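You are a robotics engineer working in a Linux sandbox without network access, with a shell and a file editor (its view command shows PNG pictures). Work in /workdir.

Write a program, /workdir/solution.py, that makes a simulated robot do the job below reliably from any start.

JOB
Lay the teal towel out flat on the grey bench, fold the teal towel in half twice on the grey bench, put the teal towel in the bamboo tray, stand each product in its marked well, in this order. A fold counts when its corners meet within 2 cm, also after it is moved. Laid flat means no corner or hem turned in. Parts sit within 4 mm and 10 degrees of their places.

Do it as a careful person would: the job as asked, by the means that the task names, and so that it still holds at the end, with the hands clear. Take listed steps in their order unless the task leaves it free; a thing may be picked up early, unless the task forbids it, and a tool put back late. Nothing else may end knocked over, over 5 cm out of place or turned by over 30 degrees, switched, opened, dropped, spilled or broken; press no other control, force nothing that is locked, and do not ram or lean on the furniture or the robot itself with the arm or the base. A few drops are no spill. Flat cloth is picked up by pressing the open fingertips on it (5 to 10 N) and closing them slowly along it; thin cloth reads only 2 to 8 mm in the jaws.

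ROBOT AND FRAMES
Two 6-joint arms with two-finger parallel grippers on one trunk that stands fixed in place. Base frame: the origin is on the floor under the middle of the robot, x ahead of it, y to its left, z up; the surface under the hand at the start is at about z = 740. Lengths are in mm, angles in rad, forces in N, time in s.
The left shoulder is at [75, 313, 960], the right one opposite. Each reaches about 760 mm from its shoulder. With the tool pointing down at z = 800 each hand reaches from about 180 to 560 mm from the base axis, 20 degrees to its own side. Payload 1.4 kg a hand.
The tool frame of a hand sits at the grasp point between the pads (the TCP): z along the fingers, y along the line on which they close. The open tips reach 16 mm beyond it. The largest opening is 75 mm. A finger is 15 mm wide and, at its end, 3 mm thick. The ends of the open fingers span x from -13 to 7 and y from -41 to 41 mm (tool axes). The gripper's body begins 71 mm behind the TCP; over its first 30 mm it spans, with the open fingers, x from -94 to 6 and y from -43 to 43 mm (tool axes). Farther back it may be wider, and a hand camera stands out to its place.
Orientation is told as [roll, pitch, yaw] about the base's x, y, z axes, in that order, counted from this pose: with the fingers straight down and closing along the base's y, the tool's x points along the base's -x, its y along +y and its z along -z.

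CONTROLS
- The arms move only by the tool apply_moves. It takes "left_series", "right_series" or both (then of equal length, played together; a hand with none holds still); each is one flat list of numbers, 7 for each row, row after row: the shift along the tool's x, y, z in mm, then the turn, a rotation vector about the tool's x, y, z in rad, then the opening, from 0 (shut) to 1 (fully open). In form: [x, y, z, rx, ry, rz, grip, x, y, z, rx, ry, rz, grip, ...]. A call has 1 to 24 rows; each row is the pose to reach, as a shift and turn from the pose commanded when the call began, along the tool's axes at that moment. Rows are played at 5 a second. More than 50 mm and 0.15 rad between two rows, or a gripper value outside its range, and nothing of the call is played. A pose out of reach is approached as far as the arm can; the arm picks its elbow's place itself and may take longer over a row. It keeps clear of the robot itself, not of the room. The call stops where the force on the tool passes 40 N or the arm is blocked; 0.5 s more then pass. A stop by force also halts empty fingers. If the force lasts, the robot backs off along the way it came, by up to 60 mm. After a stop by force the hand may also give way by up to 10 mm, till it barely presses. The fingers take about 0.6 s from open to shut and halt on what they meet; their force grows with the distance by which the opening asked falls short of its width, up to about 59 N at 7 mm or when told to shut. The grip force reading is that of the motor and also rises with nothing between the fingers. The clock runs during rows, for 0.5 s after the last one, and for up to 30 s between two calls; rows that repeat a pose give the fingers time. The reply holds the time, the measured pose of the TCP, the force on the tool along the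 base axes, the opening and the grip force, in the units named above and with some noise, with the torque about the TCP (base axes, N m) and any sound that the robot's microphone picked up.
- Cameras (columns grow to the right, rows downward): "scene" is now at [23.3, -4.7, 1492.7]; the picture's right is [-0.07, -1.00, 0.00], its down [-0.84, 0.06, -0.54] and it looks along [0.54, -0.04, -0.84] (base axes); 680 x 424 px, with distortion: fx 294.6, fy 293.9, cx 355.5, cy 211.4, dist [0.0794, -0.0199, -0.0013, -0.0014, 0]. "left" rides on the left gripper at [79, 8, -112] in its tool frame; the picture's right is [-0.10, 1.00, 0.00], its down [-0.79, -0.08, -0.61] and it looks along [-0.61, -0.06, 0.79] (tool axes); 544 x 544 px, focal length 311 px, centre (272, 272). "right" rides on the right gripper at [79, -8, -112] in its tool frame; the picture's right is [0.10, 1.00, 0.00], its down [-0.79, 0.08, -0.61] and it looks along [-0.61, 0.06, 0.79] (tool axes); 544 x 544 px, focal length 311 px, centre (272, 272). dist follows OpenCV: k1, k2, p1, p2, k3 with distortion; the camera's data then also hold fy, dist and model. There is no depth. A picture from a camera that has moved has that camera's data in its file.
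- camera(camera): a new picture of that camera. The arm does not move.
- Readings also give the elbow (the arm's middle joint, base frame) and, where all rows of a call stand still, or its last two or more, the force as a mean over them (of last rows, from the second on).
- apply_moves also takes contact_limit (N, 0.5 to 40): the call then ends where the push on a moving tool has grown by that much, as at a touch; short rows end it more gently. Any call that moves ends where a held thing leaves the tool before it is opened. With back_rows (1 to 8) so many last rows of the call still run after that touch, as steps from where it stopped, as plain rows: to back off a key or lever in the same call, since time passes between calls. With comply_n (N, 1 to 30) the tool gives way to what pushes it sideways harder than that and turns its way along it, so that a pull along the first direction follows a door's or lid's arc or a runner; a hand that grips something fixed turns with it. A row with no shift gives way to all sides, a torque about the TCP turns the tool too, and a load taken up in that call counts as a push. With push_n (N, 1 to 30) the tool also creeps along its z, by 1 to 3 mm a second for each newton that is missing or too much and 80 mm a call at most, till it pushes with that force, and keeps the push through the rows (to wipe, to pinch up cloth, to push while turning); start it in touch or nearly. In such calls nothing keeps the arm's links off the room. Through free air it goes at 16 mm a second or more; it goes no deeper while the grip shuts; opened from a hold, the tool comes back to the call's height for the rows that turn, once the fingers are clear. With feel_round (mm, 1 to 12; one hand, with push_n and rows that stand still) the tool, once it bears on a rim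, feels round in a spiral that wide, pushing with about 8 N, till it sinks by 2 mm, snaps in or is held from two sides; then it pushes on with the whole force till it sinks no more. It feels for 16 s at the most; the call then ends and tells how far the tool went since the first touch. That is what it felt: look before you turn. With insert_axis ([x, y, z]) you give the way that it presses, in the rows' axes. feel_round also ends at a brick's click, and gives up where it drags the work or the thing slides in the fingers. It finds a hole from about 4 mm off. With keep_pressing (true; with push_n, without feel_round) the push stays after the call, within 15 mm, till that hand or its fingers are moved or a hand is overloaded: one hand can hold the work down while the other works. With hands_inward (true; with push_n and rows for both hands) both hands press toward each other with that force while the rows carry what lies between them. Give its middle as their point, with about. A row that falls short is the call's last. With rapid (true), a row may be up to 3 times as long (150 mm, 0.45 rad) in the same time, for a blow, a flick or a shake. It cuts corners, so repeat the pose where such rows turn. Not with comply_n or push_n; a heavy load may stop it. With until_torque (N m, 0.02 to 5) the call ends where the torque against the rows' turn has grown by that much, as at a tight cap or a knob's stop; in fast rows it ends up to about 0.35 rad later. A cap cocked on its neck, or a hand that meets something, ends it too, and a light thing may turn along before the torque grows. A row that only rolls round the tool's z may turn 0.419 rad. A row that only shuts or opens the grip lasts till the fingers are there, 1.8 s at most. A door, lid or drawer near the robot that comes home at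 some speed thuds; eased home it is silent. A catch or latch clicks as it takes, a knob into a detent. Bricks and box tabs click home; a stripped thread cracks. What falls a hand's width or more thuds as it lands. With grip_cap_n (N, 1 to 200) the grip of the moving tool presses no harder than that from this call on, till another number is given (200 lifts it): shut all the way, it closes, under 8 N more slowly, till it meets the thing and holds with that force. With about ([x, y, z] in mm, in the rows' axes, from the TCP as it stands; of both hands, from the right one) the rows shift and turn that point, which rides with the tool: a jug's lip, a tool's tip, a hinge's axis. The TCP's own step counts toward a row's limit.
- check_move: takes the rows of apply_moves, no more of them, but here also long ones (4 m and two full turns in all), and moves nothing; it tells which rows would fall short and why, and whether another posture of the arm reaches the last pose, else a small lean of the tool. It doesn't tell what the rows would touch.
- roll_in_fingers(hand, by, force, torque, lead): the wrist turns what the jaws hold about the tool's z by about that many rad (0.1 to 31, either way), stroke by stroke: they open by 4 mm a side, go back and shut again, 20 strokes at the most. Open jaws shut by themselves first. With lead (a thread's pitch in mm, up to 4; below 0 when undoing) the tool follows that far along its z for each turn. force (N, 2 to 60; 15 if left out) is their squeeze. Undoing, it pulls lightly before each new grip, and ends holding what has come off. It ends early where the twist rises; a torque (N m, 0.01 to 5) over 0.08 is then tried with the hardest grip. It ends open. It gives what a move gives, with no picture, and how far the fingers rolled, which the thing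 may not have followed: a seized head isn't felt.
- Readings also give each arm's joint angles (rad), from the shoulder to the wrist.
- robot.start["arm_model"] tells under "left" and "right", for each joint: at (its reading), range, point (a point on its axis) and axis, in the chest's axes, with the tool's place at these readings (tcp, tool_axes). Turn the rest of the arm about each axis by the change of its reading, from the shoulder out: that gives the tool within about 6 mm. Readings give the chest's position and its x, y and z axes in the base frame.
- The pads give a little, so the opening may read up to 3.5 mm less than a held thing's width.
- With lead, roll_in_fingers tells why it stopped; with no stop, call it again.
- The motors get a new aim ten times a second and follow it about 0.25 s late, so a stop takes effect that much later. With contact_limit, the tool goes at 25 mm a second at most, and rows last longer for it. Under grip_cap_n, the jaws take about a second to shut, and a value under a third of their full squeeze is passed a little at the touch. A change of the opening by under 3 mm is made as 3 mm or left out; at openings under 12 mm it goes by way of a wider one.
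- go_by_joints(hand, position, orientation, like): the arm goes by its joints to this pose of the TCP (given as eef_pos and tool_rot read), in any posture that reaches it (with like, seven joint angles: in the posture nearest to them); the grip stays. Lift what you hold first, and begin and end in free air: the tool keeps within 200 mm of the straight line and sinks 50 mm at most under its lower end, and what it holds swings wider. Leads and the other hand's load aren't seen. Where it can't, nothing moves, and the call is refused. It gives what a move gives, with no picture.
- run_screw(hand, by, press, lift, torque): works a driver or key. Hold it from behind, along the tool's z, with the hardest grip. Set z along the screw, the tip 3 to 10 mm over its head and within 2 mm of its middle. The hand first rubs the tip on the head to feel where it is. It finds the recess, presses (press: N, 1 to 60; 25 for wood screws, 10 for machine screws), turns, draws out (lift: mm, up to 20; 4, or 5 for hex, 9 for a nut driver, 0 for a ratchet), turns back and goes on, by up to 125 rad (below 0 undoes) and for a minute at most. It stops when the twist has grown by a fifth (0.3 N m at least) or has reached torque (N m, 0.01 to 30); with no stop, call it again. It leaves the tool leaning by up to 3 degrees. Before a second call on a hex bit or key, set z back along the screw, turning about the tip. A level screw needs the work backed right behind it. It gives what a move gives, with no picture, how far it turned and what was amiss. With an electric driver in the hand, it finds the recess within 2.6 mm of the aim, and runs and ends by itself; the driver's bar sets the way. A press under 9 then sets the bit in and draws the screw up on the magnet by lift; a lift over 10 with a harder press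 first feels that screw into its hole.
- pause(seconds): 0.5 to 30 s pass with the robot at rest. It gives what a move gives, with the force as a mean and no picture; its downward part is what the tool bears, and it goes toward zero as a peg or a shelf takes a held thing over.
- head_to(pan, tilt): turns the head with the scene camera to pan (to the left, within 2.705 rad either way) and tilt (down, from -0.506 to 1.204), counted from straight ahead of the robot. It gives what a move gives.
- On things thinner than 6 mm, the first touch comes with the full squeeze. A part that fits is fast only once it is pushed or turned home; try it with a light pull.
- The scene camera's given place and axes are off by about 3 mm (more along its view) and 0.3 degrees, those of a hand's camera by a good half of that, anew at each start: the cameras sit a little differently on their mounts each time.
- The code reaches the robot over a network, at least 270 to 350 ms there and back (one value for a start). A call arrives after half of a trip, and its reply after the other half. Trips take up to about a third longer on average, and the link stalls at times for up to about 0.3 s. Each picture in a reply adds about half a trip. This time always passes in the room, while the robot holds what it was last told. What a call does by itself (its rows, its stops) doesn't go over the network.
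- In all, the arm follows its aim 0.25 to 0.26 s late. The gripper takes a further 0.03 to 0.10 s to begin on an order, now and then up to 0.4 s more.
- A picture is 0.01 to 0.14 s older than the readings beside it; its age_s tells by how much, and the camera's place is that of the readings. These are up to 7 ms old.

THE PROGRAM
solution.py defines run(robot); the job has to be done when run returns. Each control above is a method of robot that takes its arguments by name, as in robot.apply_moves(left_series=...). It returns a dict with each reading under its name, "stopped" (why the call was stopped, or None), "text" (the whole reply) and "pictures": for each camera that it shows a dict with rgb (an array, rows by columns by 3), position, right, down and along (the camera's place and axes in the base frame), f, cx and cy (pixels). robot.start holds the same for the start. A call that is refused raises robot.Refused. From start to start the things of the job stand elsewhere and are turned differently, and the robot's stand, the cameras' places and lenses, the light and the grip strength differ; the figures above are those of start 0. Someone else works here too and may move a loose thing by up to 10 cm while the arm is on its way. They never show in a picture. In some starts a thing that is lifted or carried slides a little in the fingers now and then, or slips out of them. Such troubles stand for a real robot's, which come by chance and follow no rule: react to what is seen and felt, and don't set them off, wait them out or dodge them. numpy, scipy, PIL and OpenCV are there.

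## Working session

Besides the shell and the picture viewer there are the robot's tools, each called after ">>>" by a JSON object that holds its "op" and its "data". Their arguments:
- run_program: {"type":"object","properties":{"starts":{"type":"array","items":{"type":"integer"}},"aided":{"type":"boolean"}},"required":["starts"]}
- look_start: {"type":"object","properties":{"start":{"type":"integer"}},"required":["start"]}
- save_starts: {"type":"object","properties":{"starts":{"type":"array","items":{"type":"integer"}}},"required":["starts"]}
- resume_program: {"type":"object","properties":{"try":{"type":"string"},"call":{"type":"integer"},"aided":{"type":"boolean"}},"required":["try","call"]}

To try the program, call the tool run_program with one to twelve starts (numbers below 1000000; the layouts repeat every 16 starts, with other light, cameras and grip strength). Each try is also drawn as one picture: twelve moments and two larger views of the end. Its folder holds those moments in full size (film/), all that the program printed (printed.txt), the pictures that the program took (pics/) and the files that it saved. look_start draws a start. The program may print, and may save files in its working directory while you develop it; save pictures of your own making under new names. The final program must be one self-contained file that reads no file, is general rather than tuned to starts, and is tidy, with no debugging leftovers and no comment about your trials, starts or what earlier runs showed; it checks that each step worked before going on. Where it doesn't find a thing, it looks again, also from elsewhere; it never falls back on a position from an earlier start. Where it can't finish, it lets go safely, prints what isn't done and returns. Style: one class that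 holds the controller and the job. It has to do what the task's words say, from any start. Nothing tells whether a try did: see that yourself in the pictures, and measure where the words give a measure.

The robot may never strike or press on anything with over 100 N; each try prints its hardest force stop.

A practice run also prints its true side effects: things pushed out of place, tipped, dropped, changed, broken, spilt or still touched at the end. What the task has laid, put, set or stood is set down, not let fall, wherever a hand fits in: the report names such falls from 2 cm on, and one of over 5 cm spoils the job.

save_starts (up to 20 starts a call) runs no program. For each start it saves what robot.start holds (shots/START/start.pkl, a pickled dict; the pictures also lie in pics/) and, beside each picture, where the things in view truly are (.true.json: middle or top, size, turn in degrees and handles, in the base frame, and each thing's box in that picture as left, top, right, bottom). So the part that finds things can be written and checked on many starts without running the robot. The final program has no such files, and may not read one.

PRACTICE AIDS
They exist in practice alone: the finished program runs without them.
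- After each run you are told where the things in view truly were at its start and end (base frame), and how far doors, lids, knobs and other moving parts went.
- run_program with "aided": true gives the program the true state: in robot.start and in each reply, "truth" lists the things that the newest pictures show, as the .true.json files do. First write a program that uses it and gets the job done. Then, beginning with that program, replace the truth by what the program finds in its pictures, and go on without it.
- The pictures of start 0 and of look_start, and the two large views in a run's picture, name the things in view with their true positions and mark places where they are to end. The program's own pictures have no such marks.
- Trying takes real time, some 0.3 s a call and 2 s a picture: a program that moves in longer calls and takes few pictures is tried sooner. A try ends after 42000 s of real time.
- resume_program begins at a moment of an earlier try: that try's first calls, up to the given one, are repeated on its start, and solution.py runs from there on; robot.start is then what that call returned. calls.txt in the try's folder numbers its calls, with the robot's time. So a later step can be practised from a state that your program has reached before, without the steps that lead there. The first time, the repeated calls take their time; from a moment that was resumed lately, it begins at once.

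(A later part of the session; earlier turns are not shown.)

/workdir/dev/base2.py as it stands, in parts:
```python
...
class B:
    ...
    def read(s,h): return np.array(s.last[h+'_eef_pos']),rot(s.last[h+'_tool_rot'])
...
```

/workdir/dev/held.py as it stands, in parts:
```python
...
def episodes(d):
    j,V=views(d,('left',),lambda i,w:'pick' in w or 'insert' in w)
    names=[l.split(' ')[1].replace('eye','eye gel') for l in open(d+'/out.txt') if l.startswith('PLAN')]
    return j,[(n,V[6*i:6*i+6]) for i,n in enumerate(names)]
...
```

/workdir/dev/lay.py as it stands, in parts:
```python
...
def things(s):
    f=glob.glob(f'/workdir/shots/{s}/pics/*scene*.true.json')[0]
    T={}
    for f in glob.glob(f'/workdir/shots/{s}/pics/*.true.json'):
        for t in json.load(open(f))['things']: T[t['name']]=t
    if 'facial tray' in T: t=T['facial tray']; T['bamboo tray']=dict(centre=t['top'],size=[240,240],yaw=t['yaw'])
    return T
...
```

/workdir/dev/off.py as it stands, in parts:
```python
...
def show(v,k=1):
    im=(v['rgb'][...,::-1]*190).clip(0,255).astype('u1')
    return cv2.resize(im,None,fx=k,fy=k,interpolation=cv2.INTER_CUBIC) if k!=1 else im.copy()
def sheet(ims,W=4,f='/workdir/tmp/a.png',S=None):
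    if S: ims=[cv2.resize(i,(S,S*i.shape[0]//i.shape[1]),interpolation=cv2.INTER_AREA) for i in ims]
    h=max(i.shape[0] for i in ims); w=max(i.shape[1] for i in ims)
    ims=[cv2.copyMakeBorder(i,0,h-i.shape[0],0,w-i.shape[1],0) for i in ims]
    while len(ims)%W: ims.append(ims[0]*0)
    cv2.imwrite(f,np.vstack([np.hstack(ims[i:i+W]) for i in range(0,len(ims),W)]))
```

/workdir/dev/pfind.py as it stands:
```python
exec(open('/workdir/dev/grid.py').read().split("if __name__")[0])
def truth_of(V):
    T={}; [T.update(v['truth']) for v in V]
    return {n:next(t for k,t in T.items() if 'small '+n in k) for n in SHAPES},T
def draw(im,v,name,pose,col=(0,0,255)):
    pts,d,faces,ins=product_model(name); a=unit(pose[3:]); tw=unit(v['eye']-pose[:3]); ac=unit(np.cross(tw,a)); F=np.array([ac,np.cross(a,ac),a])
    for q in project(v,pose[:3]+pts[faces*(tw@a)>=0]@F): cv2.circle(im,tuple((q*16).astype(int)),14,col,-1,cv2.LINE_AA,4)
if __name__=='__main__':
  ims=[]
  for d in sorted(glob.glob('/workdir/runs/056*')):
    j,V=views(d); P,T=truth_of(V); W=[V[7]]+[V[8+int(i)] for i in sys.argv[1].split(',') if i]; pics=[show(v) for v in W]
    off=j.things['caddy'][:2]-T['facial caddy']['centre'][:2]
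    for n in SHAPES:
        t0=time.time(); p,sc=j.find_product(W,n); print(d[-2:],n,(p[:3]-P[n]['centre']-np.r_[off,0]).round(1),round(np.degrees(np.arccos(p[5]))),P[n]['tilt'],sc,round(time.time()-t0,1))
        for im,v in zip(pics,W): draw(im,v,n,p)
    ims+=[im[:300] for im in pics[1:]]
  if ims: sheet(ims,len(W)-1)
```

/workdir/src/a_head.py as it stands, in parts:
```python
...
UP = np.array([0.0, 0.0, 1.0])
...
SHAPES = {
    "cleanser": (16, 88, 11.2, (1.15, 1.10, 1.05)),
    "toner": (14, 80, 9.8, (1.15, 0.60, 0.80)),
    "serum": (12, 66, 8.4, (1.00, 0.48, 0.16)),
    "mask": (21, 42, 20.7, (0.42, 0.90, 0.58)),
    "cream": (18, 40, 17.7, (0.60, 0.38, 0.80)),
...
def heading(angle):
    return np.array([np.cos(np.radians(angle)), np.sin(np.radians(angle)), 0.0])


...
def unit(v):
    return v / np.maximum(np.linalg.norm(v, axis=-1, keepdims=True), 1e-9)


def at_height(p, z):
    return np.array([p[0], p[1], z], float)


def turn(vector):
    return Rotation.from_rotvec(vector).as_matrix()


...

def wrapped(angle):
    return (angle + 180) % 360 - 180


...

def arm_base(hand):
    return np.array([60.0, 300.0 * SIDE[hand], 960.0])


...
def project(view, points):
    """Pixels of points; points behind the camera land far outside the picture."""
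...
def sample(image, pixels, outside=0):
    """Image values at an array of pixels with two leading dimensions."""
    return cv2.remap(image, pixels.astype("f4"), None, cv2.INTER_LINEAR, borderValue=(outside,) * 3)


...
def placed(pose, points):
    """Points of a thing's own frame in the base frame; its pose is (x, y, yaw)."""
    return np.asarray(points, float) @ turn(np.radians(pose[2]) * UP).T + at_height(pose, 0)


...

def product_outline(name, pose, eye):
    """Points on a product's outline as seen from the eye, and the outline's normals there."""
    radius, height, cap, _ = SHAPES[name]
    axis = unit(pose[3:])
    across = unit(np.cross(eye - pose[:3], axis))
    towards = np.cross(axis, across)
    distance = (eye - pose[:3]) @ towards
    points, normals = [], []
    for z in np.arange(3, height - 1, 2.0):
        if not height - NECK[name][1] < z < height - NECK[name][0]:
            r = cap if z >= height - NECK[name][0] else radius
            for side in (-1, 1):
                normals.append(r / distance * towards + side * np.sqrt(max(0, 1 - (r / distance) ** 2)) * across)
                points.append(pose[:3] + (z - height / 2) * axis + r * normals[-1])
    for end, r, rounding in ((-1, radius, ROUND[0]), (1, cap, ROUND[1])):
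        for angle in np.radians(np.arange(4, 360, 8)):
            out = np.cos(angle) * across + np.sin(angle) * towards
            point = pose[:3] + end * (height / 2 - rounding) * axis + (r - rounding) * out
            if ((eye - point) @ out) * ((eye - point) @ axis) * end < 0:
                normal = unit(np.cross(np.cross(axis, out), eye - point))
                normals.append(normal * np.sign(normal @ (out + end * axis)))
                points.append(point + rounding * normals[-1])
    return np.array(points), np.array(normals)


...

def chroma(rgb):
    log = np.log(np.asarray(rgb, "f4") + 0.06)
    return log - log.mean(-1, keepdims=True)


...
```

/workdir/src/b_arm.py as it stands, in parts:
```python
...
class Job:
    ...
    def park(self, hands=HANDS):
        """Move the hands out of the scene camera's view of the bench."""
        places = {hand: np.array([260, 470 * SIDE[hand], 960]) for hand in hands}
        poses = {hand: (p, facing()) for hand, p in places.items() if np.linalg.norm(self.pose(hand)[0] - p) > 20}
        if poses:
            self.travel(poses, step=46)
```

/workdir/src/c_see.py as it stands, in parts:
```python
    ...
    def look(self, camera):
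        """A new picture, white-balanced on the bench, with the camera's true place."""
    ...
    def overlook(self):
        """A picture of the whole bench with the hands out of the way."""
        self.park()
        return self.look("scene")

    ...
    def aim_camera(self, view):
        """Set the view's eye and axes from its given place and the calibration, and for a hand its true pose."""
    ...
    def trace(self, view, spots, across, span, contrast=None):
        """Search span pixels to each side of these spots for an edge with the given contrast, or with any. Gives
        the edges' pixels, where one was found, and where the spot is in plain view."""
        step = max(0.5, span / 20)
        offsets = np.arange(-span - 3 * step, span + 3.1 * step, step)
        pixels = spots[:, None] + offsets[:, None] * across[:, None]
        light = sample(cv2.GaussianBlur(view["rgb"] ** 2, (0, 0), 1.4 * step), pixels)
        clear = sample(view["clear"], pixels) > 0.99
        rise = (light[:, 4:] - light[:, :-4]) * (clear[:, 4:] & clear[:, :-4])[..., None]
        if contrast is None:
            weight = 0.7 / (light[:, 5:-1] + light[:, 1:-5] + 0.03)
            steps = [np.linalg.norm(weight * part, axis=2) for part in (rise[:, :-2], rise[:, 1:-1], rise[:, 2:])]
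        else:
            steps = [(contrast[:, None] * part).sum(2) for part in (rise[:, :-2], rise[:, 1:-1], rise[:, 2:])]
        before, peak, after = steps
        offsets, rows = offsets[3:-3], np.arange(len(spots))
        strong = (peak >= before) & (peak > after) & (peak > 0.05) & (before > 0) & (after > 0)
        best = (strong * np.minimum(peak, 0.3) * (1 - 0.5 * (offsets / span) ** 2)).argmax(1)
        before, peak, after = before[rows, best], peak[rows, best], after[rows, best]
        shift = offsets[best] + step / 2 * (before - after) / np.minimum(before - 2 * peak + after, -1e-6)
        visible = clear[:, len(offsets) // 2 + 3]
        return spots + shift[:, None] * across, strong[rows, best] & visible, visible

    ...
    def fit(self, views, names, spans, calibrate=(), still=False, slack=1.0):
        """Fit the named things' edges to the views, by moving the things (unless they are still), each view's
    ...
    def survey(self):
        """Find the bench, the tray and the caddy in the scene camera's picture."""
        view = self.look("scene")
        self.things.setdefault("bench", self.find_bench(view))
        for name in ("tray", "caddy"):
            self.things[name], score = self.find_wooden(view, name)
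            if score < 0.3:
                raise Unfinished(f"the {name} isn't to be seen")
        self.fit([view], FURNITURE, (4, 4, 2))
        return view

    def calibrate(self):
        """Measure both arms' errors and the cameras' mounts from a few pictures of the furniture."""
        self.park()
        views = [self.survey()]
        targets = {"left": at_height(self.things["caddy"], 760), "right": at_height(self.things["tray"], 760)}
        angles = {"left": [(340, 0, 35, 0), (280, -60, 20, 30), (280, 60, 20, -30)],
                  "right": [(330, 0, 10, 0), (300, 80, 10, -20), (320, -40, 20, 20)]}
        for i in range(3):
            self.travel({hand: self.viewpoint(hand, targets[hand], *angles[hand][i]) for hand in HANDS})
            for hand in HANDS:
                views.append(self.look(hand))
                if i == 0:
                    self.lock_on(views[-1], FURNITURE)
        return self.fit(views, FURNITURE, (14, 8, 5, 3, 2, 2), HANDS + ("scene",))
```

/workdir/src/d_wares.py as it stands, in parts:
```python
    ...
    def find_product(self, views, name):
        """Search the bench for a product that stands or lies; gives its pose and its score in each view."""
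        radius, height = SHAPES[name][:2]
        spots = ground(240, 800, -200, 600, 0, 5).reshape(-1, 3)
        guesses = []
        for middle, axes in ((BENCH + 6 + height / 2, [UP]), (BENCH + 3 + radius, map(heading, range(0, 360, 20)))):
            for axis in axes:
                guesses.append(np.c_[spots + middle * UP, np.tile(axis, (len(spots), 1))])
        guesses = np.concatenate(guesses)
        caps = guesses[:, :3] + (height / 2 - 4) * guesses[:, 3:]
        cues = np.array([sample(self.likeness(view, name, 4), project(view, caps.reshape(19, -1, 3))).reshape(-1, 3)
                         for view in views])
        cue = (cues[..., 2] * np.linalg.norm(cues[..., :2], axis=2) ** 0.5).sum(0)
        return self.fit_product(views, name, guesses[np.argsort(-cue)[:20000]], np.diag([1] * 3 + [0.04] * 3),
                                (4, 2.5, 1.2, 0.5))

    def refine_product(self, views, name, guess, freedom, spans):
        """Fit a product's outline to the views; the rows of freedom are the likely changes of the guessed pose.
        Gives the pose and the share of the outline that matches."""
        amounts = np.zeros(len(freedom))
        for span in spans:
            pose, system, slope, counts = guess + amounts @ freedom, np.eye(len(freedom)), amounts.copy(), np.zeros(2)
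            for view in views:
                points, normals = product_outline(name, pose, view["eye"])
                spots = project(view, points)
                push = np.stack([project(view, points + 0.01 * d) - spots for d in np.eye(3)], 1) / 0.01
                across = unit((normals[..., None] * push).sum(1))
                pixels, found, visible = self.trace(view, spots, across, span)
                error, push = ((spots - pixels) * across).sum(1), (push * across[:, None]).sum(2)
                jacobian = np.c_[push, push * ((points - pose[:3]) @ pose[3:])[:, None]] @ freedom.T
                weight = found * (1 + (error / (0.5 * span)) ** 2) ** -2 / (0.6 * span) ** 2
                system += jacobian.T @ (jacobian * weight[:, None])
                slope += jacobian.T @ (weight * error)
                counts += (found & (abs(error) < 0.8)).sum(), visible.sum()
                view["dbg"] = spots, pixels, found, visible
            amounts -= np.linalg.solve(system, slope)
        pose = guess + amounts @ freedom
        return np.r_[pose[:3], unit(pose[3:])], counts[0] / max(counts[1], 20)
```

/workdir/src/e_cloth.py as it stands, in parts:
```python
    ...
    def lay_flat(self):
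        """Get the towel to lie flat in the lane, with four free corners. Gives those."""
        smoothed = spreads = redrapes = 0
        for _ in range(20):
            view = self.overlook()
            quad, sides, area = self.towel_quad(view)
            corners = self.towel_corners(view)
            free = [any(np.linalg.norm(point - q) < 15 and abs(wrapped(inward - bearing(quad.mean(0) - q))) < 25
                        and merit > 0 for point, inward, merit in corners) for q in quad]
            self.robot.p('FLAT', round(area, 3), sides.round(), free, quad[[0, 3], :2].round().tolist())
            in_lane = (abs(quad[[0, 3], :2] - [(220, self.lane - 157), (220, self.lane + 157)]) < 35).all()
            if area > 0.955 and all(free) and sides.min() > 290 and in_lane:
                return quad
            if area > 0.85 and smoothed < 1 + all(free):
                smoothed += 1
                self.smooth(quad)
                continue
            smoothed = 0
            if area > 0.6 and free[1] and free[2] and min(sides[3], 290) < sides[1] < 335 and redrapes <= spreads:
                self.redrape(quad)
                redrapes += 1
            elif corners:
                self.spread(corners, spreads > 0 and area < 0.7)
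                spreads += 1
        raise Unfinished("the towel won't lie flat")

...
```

```bash
cd /workdir; python3 - <<'E'
p='src/a_head.py'; s=open(p).read()
a=s.index("def product_outline"); b=s.index("def chroma")
s=s[:a]+'''def product_outline(name, pose, eye):
    """Points on a product's exact outline as seen from the eye, and the outline's normals there."""
    radius, height, cap, _ = SHAPES[name]
    axis = unit(pose[3:])
    across = unit(np.cross(eye - pose[:3], axis))
    towards = np.cross(axis, across)
    z = np.r_[3:height - 24:2, height - 11:height - 1:2][:, None]
    r = np.where(z < height - 24, radius, cap)
    sine = (r / ((eye - pose[:3]) @ towards)).clip(0, 1)
    normals = [sine * towards + side * np.sqrt(1 - sine ** 2) * across for side in (-1, 1)]
    points = [pose[:3] + (z - height / 2) * axis + r * normal for normal in normals]
    angles = np.radians(np.arange(4, 360, 8))[:, None]
    out = np.cos(angles) * across + np.sin(angles) * towards
    for end, r, rounding in ((-axis, radius, 2.0), (axis, cap, 0.8)):
        rim = pose[:3] + (height / 2 - rounding) * end + (r - rounding) * out
        outermost = ((eye - rim) * out).sum(1) * ((eye - rim) @ end) < 0
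        normal = unit(np.cross(np.cross(axis, out), eye - rim))
        normal *= np.sign((normal * (out + end)).sum(1, keepdims=True))
        points.append((rim + rounding * normal)[outermost])
        normals.append(normal[outermost])
    return np.concatenate(points), np.concatenate(normals)


'''+s[b:]
s=s.replace('''def wrapped(angle):''','''def swing(a, b):
    """The least rotation that takes the direction a to b."""
    return turn(unit(np.cross(a, b)) * np.arccos(np.clip(unit(a) @ unit(b), -1, 1)))


def wrapped(angle):''')
s=s.replace('''def arm_base(hand):''','''def in_base(tool, held):
    """A product's pose in the base frame, from the tool's pose and its own in the tool's frame."""
    p, R = tool
    return np.r_[p + R @ held[:3], R @ held[3:]]


def in_tool(tool, pose):
    p, R = tool
    return np.r_[(pose[:3] - p) @ R, pose[3:] @ R]


def arm_base(hand):''')
open(p,'w').write(s)
for p in ('src/b_arm.py','src/c_see.py'):
    s=open(p).read(); s=s.replace('swing','twist') ; open(p,'w').write(s)
p='src/c_see.py'; s=open(p).read()
s=s.replace('''        light = sample(cv2.GaussianBlur(view["rgb"] ** 2, (0, 0), 1.4 * step), pixels)
''','''        if ("light", step) not in view:
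            view["light", step] = cv2.GaussianBlur(view["rgb"] ** 2, (0, 0), 1.4 * step)
        light = sample(view["light", step], pixels)
''')
s=s.replace('''        view = self.look("scene")
        self.things.setdefault''','''        view = self.overlook()
        self.things.setdefault''').replace('''        self.park()
        views = [self.survey()]''','''        views = [self.survey()]''')
open(p,'w').write(s)
p='src/d_wares.py'; s=open(p).read()
s=s.replace('''                                (4, 2.5, 1.2, 0.5))''','''                                (4, 2.5, 1.2))''')
s=s.replace('''                view["dbg"] = spots, pixels, found, visible
''','')
s+='''
    def see_product(self, view, name, guess, freedom, reach):
        """The best outline fit from first guesses up to reach mm beside this one, as the camera sees it."""
        across = unit(np.cross(view["eye"] - guess[:3], guess[3:]))
        along = unit(np.cross(view["eye"] - guess[:3], across))
        guesses = [np.r_[guess[:3] + a * across + b * along, guess[3:]]
                   for a in np.arange(-reach[0], reach[0] + 1, 6) for b in np.arange(-reach[1], reach[1] + 1, 4)]
        pose, _ = max((self.refine_product([view], name, start, freedom, (8, 6, 4, 3, 2)) for start in guesses),
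                      key=lambda fit: fit[1])
        return self.refine_product([view], name, np.r_[pose[:3], guess[3:]], freedom, (3, 2, 2, 2))

    def see_caddy(self, view):
        """Fit the caddy to a close view, in which the products hide a part of it. Tells whether it was found."""
        rim = np.array([heading(angle) for angle in range(0, 360, 30)])
        for name, pose in self.products.items():
            radius, height = SHAPES[name][:2]
            points = np.r_[(radius + 2) * rim - height / 2 * UP, (radius + 2) * rim + (height / 2 + 2) * UP]
            points = pose[:3] + points @ swing(UP, pose[3:]).T
            if ((points - view["eye"]) @ view["axes"][:, 2]).min() > 10:
                cv2.fillConvexPoly(view["clear"], cv2.convexHull(project(view, points).astype("i4")), 0)
        start = self.things["caddy"]
        for shift in sorted(product(range(-12, 13, 6), repeat=2), key=np.linalg.norm):
            self.things["caddy"], view["slack"] = start + [*shift, 0], np.zeros(6)
            self.aim_camera(view)
            view["share"] = self.fit([view], ["caddy"], (8, 8, 5, 3, 2), slack=3)[0]
            if view["share"] > 0.6:
                return True
        self.things["caddy"] = start
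        return False
'''
open(p,'w').write(s)
E
grep -n "twist" src/b_arm.py src/c_see.py; cat > tmp/z.py <<'E'
exec(open('/workdir/dev/held.py').read().split("if __name__=='__main__':\n  ims=[]\n  for d in sorted(glob.glob(f")[0])
for d in sorted(glob.glob(f'/workdir/runs/057*')):
    j,E=episodes(d); cad=None
    for n,V in E:
        if V[2]['reading']['left_finger_gap']<5 or (d[-1]=='3' and n not in('mask','cleanser')): continue
        j.errors,j.mounts,j.things,j.products=pickle.loads(V[0]['state']); g=j.products[n]; t0=time.time(); F=np.diag([5,5,5,.005,.005,.005])
        a,sa=j.see_product(V[0],n,g,F,(12,12)); b,sb=j.see_product(V[1],n,a,F,(0,4)); H=[in_tool(V[1]['tool'],q) for q in(a,b)]; T=[];M=[];S=[]
        for v in V[2:5]:
            j.errors,j.mounts,j.things,j.products=pickle.loads(v['state']); p,R=v['tool']; g=in_base(v['tool'],H[1]*[1,0,1,1,0,1]); pivot = np.r_[np.cross(R[:, 1], g[:3] - p), np.cross(R[:, 1], g[3:])]
            if cad is not None: j.things['caddy']=cad.copy()
            F=np.r_[np.c_[R.T*[[4],[1.5],[4]],np.zeros((3,3))],[pivot*float(sys.argv[1])],[np.r_[0,0,0,R[:,1]*.01]]]
            q,sq=j.see_product(v,n,g,F,(0,12)); M.append(np.r_[in_tool(v['tool'],q)[:3],sq]); j.products[n]=q
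            ok=j.see_caddy(v); S.append(v['share']); cad=j.things['caddy']
            P=next(t for k,t in v['truth'].items() if 'small '+n in k); c=v['truth']['facial caddy']; t=placed(j.things['caddy'],placed((0,0,-c['yaw']),np.array(P['centre'])-at_height(c['centre'],0)))
            if ok and t[2]-SHAPES[n][1]/2>762: T.append((t-v['tool'][0])@v['tool'][1])
        if not T: print('no truth',S); continue
        T=np.mean(T,0); W=V[1]['tool'][1]; x=unit(at_height(-W[:,0],0)); Fr=W.T@np.array([x,np.cross(UP,x),UP]).T
        print(d[-1],n[:4],'hover',(H[0][:3]-T)@Fr,'grasp',(H[1][:3]-T)@Fr,'%.2f %.2f'%(sa,sb),'| held',*[(m[:3]-T)@Fr for m in M],np.array(M)[:,3],np.array(S),round(time.time()-t0))
E
python3 tmp/z.py 0.03
```

```text
src/b_arm.py:29:        for pivot, twist in zip(pivots[::-1], turn(axes * (shares @ self.errors[hand])[:, None])[::-1]):
src/b_arm.py:30:            p, R = pivot + twist @ (p - pivot), twist @ R
src/b_arm.py:66:        for twist, lean in sorted(product((0, 6, -6, 12, -12, 20, -20), (0, 7, -7, 14, -14, 21, 28, 36, 45)),
src/b_arm.py:68:            pose = by_tips(tips, leaning(turn(np.radians(twist) * UP) @ R, out, lean))
src/b_arm.py:114:            count = 1 + int(max(max(np.linalg.norm(shift) / step, np.linalg.norm(twist) / 0.13)
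src/b_arm.py:115:                                for _, _, shift, twist in legs.values()))
src/b_arm.py:116:            for hand, (p, R, shift, twist) in legs.items():
src/b_arm.py:117:                rows[hand] += [(p + shift * i / count, turn(twist * i / count) @ R) for i in range(1, count + 1)]
src/c_see.py:66:            twist = turn(view["slack"][3:])
src/c_see.py:67:            view["tool"] = eye + view["slack"][:3] + twist @ (true_p - eye), twist @ true_R
src/c_see.py:181:        twist = np.cross(points - view["eye"], push)
src/c_see.py:183:        rows = {name: np.c_[push[:, :2], spin], index: -np.c_[push, twist]}
src/c_see.py:186:            rows["mount", camera] = -np.c_[push @ view["axes"], twist @ view["axes"]]
0 eye  hover [ 0.1 -0.2 -0.5] grasp [-0.4  0.3  0.7] 0.93 0.93 | held [-0.4  0.6  0.4] [-0.3  0.3 -0.1] [-0.7 -1.  -0.9] [0.9 0.9 0.8] [0.9 0.9 0.8] 0
0 crea hover [ 1.5 -0.7 -1.1] grasp [ 0.7 -1.2 -0.1] 0.91 0.86 | held [ 1.   0.4 -0.3] [ 0.9  0.1 -0. ] [-4.9  0.9  9.1] [0.8 0.9 0.9] [0.9 0.9 0.8] 0
0 seru hover [ 0.1 -0.3 -0. ] grasp [ 1.8 -0.6  0.1] 0.72 0.77 | held [0.8 0.5 1.4] [ 0.1  0.6 -0.7] [ 0.4  0.9 -1. ] [0.9 0.8 0.8] [0.9 0.8 0.8] 0
0 mask hover [ 0.4  0.3 -1. ] grasp [ 0.6  1.2 -0.6] 0.86 0.86 | held [1.  1.  0.1] [0.7 0.9 0.7] [0.4 0.8 0.3] [0.8 0.8 0.9] [0.9 0.9 0.9] 0
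0 clea hover [-0.7  0.4 -0.6] grasp [-0.9  0.  -0.4] 0.87 0.82 | held [0.7 0.1 0.6] [1.2 0.5 0.7] [1.  0.2 0.6] [0.6 0.7 0.6] [0.9 0.8 0.7] 0
1 mask hover [1.2 1.1 0.3] grasp [0.4 1.  0.4] 0.81 0.85 | held [0.7 0.6 0.2] [-1.8  0.5  8.3] [ 0.4  0.2 -0.3] [0.8 0.9 0.8] [0.9 0.8 0.9] 0
1 crea hover [-0.8  0.4 -1.6] grasp [-1.7 -0.5 -1.9] 0.91 0.90 | held [-0.   0.1  0.5] [ 0.4  0.2 -0.4] [ 0.1 -0.4 -0. ] [0.9 0.8 0.8] [0.9 0.9 0.8] 0
1 clea hover [-0.1  1.2  0.1] grasp [-0.2  1.1 -0. ] 0.79 0.84 | held [ 2.1 -0.1 -0.2] [ 2.  -0.  -0.2] [ 1.7 -0.   0.1] [0.9 0.9 0.9] [1.  1.  0.9] 0
1 eye  hover [-0.6  0.8  0.3] grasp [-0.3  1.   0.4] 0.95 0.92 | held [ 0.2 -0.1  0.9] [-0.4  0.4  0.3] [-1.2  0.1  0.9] [0.9 0.9 0.8] [0.9 0.8 0.9] 0
1 seru hover [-0.9  0.7  2. ] grasp [-0.3 -0.2  1.4] 0.82 0.82 | held [-0.9  0.1  1.7] [-1. -0.  1.] [-1.5 -0.4  1.9] [0.9 0.8 0.9] [0.9 1.  0.9] 0
1 tone hover [-0.6  1.  -0.5] grasp [-0.4  1.3 -0.9] 0.92 0.85 | held [-0.4  1.  -0.4] [-0.2  0.3  0.1] [-0.7  0.5  0.2] [0.9 0.9 0.7] [1.  0.9 0.8] 0
2 eye  hover [-0.1  1.1  0.7] grasp [-0.3  0.7  0.2] 0.95 0.91 | held [-1.3  0.9 -0.3] [-1.   1.   0.2] [-0.9  0.7  0.1] [0.9 0.9 0.9] [0.9 0.9 0.9] 0
2 crea hover [-0.8 -0.1 -0.1] grasp [-1.2 -0.7 -0.7] 0.90 0.93 | held [ 0.1  0.5 -0.3] [-5.   0.4  8.9] [ 0.1  0.4 -0.3] [0.9 0.7 0.8] [0.9 0.8 0.9] 0
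2 mask hover [-0.4 -0.1  0.1] grasp [-0.2  1.  -0.8] 0.82 0.81 | held [ 0.5 -0.2 -0.1] [ 0.4 -0.2  0.3] [-2.7 -0.5  8.7] [0.8 0.8 0.9] [0.9 0.9 0.9] 0
2 seru hover [ 4.7 14.7  7.3] grasp [ 6.4 14.7  8.8] 0.39 0.48 | held [-0.2  0.4  0.6] [ 8.1 -1.6  8.9] [ 0.3 -0.   0.3] [0.8 0.7 0.7] [1.  0.9 0.9] 0
2 tone hover [ 1.4 -0.1 -1.6] grasp [ 0.8 -0.3 -1.4] 0.90 0.84 | held [-0.1  0.5  0.5] [-0.6  0.5  0.5] [-0.6  0.7  0.6] [0.9 0.7 0.8] [0.9 0.9 0.9] 0
2 clea hover [-1.8  0.6  1.2] grasp [-1.6 -0.1  0.3] 0.78 0.72 | held [0.3 0.7 0.7] [ 0.1  0.3 -0. ] [0.3 0.9 0.9] [0.8 0.9 0.9] [0.9 0.9 0.9] 0
3 mask hover [1.  0.4 3.7] grasp [ 0.7  0.5 -0. ] 0.86 0.75 | held [ 2.   0.1 -0.2] [ 1.8 -0.1  0. ] [ 0.9 -0.2  0.3] [0.8 0.9 0.7] [0.9 0.9 0.9] 0
3 clea hover [1.4 2.8 3.7] grasp [ 1.4  1.5 -0.8] 0.87 0.72 | held [ 5.3 -0.7 -3.6] [ 5.3 -0.9 -3.9] [ 1.4 -0.1 -0.9] [0.7 0.7 0.6] [1.  0.8 0.8] 0
```

```bash
cd /workdir; python3 - <<'E'
p='src/d_wares.py'; s=open(p).read()
s=s.replace('''                jacobian = np.c_[push, push * ((points - pose[:3]) @ pose[3:])[:, None]] @ freedom.T
''','''                heights = (points - pose[:3]) @ pose[3:]
                tint = chroma(sample(view["rgb"], (pixels - 3 * across)[None])[0]) @ colour
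                found &= (heights > 3 - SHAPES[name][1] / 2) | (tint > 0.3 * colour @ colour - 0.02)  # not the label
                jacobian = np.c_[push, push * heights[:, None]] @ freedom.T
                view["dbg"] = spots, pixels, found, visible
''').replace('''        amounts = np.zeros(len(freedom))
''','''        amounts, colour = np.zeros(len(freedom)), chroma(SHAPES[name][3])
''').replace("key=lambda fit: fit[1])","key=lambda fit: fit[1] - np.linalg.norm(fit[0] - guess) / 150)")
open(p,'w').write(s)
E
python3 tmp/z.py 0.015; cat > tmp/z2.py <<'E'
exec(open('/workdir/dev/held.py').read().split("if __name__=='__main__':\n  ims=[]\n  for d in sorted(glob.glob(f")[0])
j,E=episodes('/workdir/runs/057_start2'); n,V=E[3]; ims=[]
j.errors,j.mounts,j.things,j.products=pickle.loads(V[0]['state']); g=j.products[n]; F=np.diag([5,5,5,.005,.005,.005]); print(g)
for v in V[:2]:
  for sp in ((2,),(8,6,4,3,2,2)):
    q,s=j.refine_product([v],n,g,F,sp); print(q,s); k=3; im=show(v,k); sp_,p,f,vis=v['dbg']
    for a,b,ff,vv in zip(sp_,p,f,vis):
        if vv: cv2.circle(im,tuple(((a+.5)*k*16-8).astype(int)),20,(0,255,0) if ff and np.linalg.norm(a-b)<.8 else (0,0,255),-1,cv2.LINE_AA,4)
    ims.append(im[70*k:350*k,200*k:320*k])
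sheet(ims,4)
E
python3 tmp/z2.py
```

```text
0 eye  hover [-2.3 -0.   0.2] grasp [-0.8  0.4  0.7] 0.68 0.74 | held [-0.4  0.6  0.4] [-0.3  0.3 -0.1] [-0.7 -1.  -0.9] [0.8 0.9 0.7] [0.9 0.9 0.8] 0
0 crea hover [ 1.4 -0.7 -1.1] grasp [ 0.7 -1.2 -0.1] 0.81 0.84 | held [ 0.7  0.4 -0.2] [ 0.9  0.1 -0.1] [-3.1  0.5  1.5] [0.8 0.8 0.7] [0.9 0.9 0.9] 0
0 seru hover [ 0.1 -0.4 -0. ] grasp [ 1.8 -0.6  0. ] 0.72 0.77 | held [0.8 0.5 1.4] [ 0.2  0.5 -0.8] [ 0.4  0.8 -1. ] [0.9 0.8 0.8] [0.9 0.8 0.8] 0
0 mask hover [-0.3  0.3 -0.6] grasp [ 0.4  1.2 -0.6] 0.66 0.80 | held [0.9 1.1 0.1] [0.6 0.9 0.8] [0.3 0.8 0.4] [0.7 0.7 0.8] [0.9 0.9 0.9] 0
0 clea hover [-0.8  0.4 -0.6] grasp [-1.   0.  -0.4] 0.87 0.82 | held [0.4 0.1 0.6] [0.7 0.5 0.8] [0.6 0.2 0.6] [0.7 0.7 0.7] [0.9 0.8 0.7] 0
1 mask hover [0.1 1.1 0.7] grasp [0.3 1.  0.4] 0.64 0.81 | held [0.2 0.6 0.4] [0.1 0.5 0.4] [-0.1  0.3 -0. ] [0.8 0.8 0.7] [0.9 0.9 0.9] 0
1 crea hover [-0.9  0.4 -1.6] grasp [-1.7 -0.5 -1.9] 0.88 0.88 | held [-0.1  0.1  0.6] [ 0.2  0.2 -0.3] [-0.2 -0.4  0.1] [0.8 0.7 0.7] [0.9 0.9 0.8] 0
1 clea hover [-0.1  1.2  0.1] grasp [-0.2  1.1 -0. ] 0.79 0.84 | held [ 1.2 -0.1 -0. ] [ 1.1 -0.  -0.1] [ 0.8 -0.   0.3] [0.9 0.9 1. ] [1.  1.  0.9] 0
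1 eye  hover [-2.9  1.   2. ] grasp [-2.6  1.1  0.9] 0.71 0.67 | held [ 0.3 -0.1  0.8] [-3.5  0.6  9.7] [-1.1  0.   0.9] [0.9 0.9 0.7] [0.9 0.8 0.9] 0
1 seru hover [-0.9  0.7  2.1] grasp [-0.3 -0.2  1.4] 0.81 0.83 | held [-0.2  0.1  1.2] [-0.6 -0.   0.8] [-0.8 -0.4  1.5] [0.9 0.8 0.9] [0.9 1.  0.9] 0
1 tone hover [-0.6  1.  -0.5] grasp [-0.4  1.3 -0.9] 0.92 0.85 | held [-0.3  1.  -0.4] [-0.2  0.3  0.1] [-0.8  0.5  0.2] [0.9 0.9 0.7] [1.  0.9 0.8] 0
2 eye  hover [-2.7  1.3  1.7] grasp [-0.5  0.6  0.2] 0.71 0.81 | held [-1.3  0.9 -0.3] [-0.9  1.   0.2] [-1.   0.7  0.2] [0.9 0.9 0.8] [0.9 0.9 0.9] 0
2 crea hover [-0.9 -0.1 -0. ] grasp [-1.2 -0.7 -0.7] 0.84 0.93 | held [ 0.1  0.5 -0.3] [-0.5  0.2  0. ] [-0.1  0.4 -0.2] [0.9 0.7 0.8] [0.9 0.9 0.9] 0
2 mask hover [-0.6 -0.2  0.2] grasp [-0.3  1.  -0.8] 0.62 0.82 | held [ 0.3 -0.2 -0.1] [ 0.2 -0.2  0.4] [-0.1 -0.7  0.4] [0.7 0.8 0.7] [0.9 0.9 0.9] 0
2 seru hover [-0.9 -1.1 -3. ] grasp [-1.1 -0.4 -2.9] 0.74 0.76 | held [-0.1  0.3  0.6] [ 0.3 -0.3  0.2] [ 0.2 -0.   0.3] [0.8 0.7 0.7] [1.  0.9 0.9] 0
2 tone hover [ 1.4 -0.1 -1.6] grasp [ 0.8 -0.3 -1.4] 0.90 0.84 | held [0.6 0.4 0.4] [0.1 0.5 0.4] [0.1 0.6 0.5] [0.9 0.8 0.8] [0.9 0.9 0.9] 0
2 clea hover [-1.8  0.6  1.2] grasp [-1.6 -0.1  0.3] 0.78 0.72 | held [0.3 0.7 0.7] [ 0.1  0.3 -0. ] [0.3 0.9 0.9] [0.8 0.9 0.8] [0.9 0.9 0.9] 0
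3 mask hover [-0.1  0.5  4.3] grasp [ 0.5  0.5 -0. ] 0.69 0.63 | held [ 1.7  0.  -0. ] [ 1.7 -0.   0.2] [ 1.2 -0.   0.3] [0.8 0.7 0.7] [0.9 0.9 0.9] 0
3 clea hover [1.4 2.8 3.7] grasp [ 1.4  1.5 -0.8] 0.87 0.72 | held [ 1.7 -0.1 -1. ] [ 1.3 -0.4 -0.8] [ 1.3 -0.1 -0.9] [0.7 0.6 0.6] [1.  0.8 0.8] 0
[459.6 301.  781.1   0.    0.    1. ]
[459.5 301.  781.2  -0.   -0.    1. ] 0.14893617021276595
[457.1 301.5 782.3   0.   -0.    1. ] 0.5425531914893617
[459.6 300.9 781.2   0.   -0.    1. ] 0.3191489361702128
[457.  300.6 781.3   0.    0.    1. ] 0.6702127659574468
```

View /workdir/tmp/a.png

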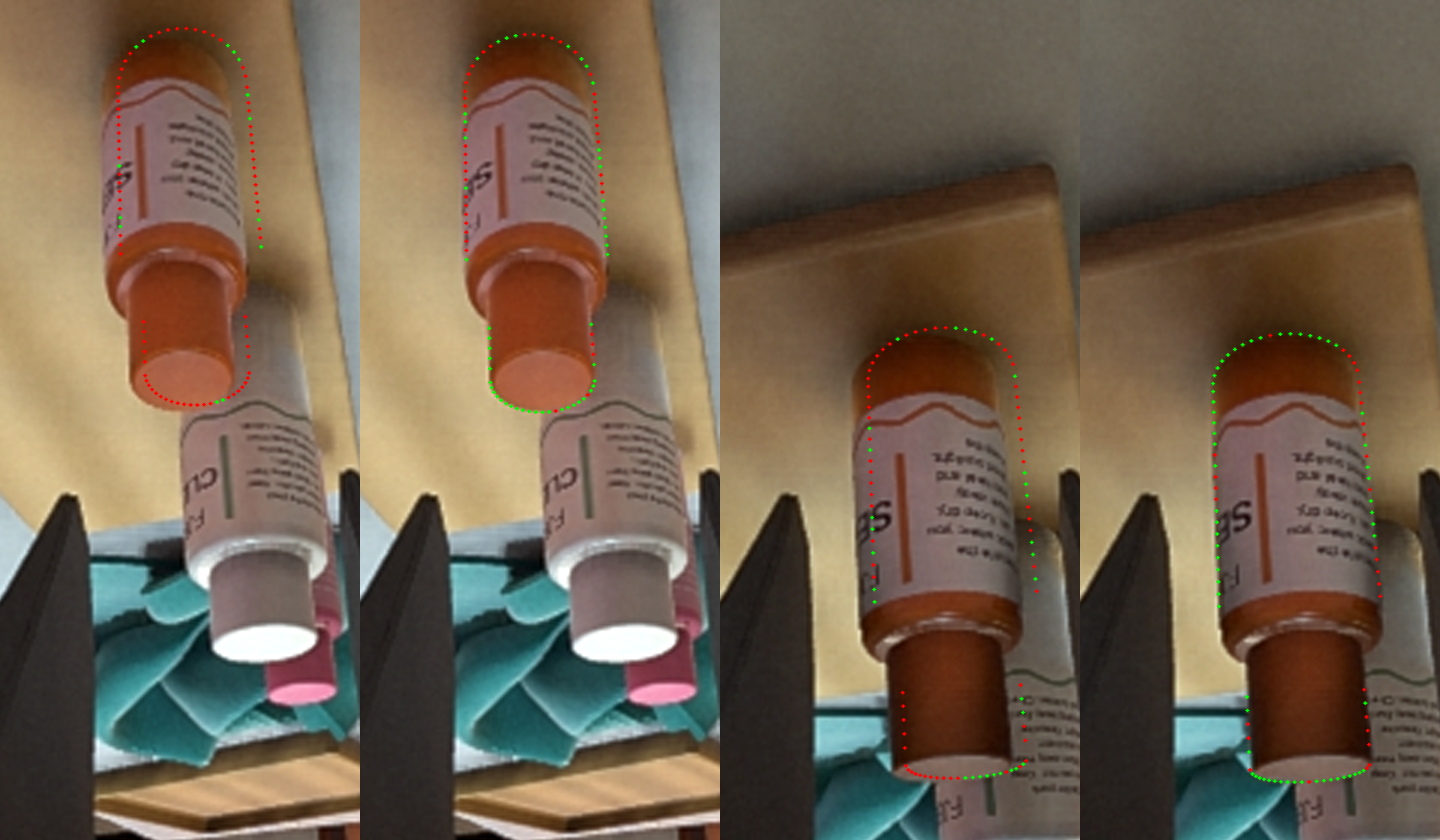

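```bash
cd /workdir; python3 - <<'E'
p='src/d_wares.py'; s=open(p).read()
a=s.index("                heights = (points"); b=s.index("                weight = found")
s=s[:a]+'''                jacobian = np.c_[push, push * ((points - pose[:3]) @ pose[3:])[:, None]] @ freedom.T
                view["dbg"] = spots, pixels, found, visible
'''+s[b:]
s=s.replace('''        amounts, colour = np.zeros(len(freedom)), chroma(SHAPES[name][3])
''','''        amounts = np.zeros(len(freedom))
''').replace("counts[0] / max(counts[1], 20)","counts[0] / (counts[1] + 40)").replace("/ 150)","/ 200)")
open(p,'w').write(s)
E
sed -i 's/np.array(M)\[:,3\]/np.array(M)[:,3].round(2).tolist()/' tmp/z.py; python3 tmp/z.py 0.015
```

```text
0 eye  hover [ 0.1 -0.2 -0.5] grasp [-0.4  0.3  0.7] 0.63 0.63 | held [-0.4  0.5  0.4] [-0.3  0.3 -0.1] [-0.6 -1.  -0.9] [0.48, 0.54, 0.52] [0.9 0.9 0.8] 0
0 crea hover [ 1.5 -0.7 -1.1] grasp [ 0.7 -1.2 -0.1] 0.58 0.54 | held [ 0.7  0.4 -0.2] [ 0.9  0.1 -0.1] [-5.   0.9  9.1] [0.47, 0.46, 0.45] [0.9 0.9 0.8] 0
0 seru hover [ 0.1 -0.3 -0. ] grasp [ 1.8 -0.6  0.1] 0.51 0.54 | held [0.8 0.5 1.4] [ 0.2  0.6 -0.8] [ 0.4  0.8 -1. ] [0.5, 0.46, 0.49] [0.9 0.9 0.8] 0
0 mask hover [ 0.4  0.3 -1. ] grasp [ 0.6  1.2 -0.6] 0.55 0.55 | held [1.1 1.  0.1] [0.7 0.9 0.8] [0.4 0.8 0.4] [0.41, 0.43, 0.47] [0.9 0.9 0.9] 0
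0 clea hover [-0.8  0.4 -0.6] grasp [-1.   0.  -0.4] 0.63 0.61 | held [0.4 0.1 0.6] [0.7 0.5 0.8] [0.6 0.2 0.6] [0.44, 0.46, 0.47] [0.9 0.8 0.7] 0
1 mask hover [1.2 1.1 0.3] grasp [0.4 1.  0.4] 0.52 0.54 | held [0.4 0.6 0.3] [0.3 0.4 0.3] [ 0.   0.3 -0.1] [0.46, 0.46, 0.49] [0.9 0.9 0.9] 0
1 crea hover [-0.8  0.4 -1.7] grasp [-1.7 -0.5 -1.9] 0.58 0.57 | held [-0.1  0.1  0.6] [ 0.2  0.2 -0.3] [-0.  -0.4  0. ] [0.47, 0.45, 0.45] [0.9 0.9 0.8] 0
1 clea hover [-0.1  1.2  0.1] grasp [-0.2  1.1 -0. ] 0.59 0.62 | held [ 1.2 -0.1 -0. ] [ 1.1 -0.  -0.1] [ 0.8 -0.   0.3] [0.63, 0.61, 0.65] [1.  1.  0.9] 0
1 eye  hover [-0.6  0.8  0.3] grasp [-0.3  1.   0.4] 0.65 0.62 | held [ 0.2 -0.1  0.9] [-0.2  0.4  0.2] [-1.1  0.1  0.9] [0.52, 0.49, 0.42] [0.9 0.8 0.9] 0
1 seru hover [-0.9  0.7  2.1] grasp [-0.3 -0.2  1.4] 0.57 0.57 | held [-0.2  0.1  1.3] [-0.6 -0.   0.8] [-0.8 -0.4  1.5] [0.54, 0.48, 0.55] [0.9 1.  0.9] 0
1 tone hover [-0.6  1.  -0.5] grasp [-0.4  1.3 -0.8] 0.67 0.62 | held [-0.3  1.  -0.4] [-0.2  0.3  0.1] [-0.8  0.5  0.2] [0.56, 0.55, 0.48] [1.  0.9 0.8] 0
2 eye  hover [-0.1  1.1  0.7] grasp [-0.3  0.7  0.2] 0.65 0.62 | held [-1.3  0.9 -0.3] [-0.9  1.   0.2] [-0.9  0.8  0.2] [0.52, 0.5, 0.55] [0.9 0.9 0.9] 0
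2 crea hover [-0.8 -0.1 -0. ] grasp [-1.2 -0.7 -0.7] 0.57 0.59 | held [ 0.1  0.5 -0.3] [-0.5  0.2  0. ] [-0.1  0.4 -0.2] [0.48, 0.37, 0.44] [0.9 0.9 0.9] 0
2 mask hover [-0.4 -0.1  0.1] grasp [-0.2  1.  -0.8] 0.53 0.52 | held [ 0.3 -0.3 -0.1] [ 0.2 -0.2  0.3] [-0.  -0.8  0.4] [0.42, 0.47, 0.48] [0.9 0.9 0.9] 0
2 seru hover [-0.9 -1.1 -3. ] grasp [-1.1 -0.5 -2.9] 0.51 0.51 | held [-0.1  0.3  0.6] [ 0.4 -0.3  0.1] [ 0.2 -0.1  0.3] [0.47, 0.39, 0.43] [1.  0.9 0.9] 0
2 tone hover [ 1.4 -0.1 -1.6] grasp [ 0.8 -0.3 -1.4] 0.66 0.62 | held [0.6 0.4 0.4] [0.1 0.5 0.4] [0.1 0.6 0.5] [0.56, 0.52, 0.52] [0.9 0.9 0.9] 0
2 clea hover [-1.8  0.6  1.2] grasp [-1.6 -0.1  0.3] 0.55 0.53 | held [0.3 0.7 0.7] [ 0.1  0.3 -0. ] [0.3 0.9 0.9] [0.53, 0.63, 0.56] [0.9 0.9 0.9] 0
3 mask hover [1.  0.4 3.7] grasp [ 0.7  0.5 -0. ] 0.55 0.48 | held [ 1.8  0.1 -0.1] [ 1.6 -0.1  0.2] [ 1.  -0.1  0.3] [0.46, 0.49, 0.43] [0.9 0.9 0.9] 0
3 clea hover [1.4 2.8 3.7] grasp [ 1.4  1.5 -0.8] 0.60 0.53 | held [ 1.7 -0.1 -1. ] [ 1.3 -0.4 -0.8] [ 1.3 -0.1 -0.9] [0.43, 0.41, 0.39] [1.  0.8 0.8] 0
```

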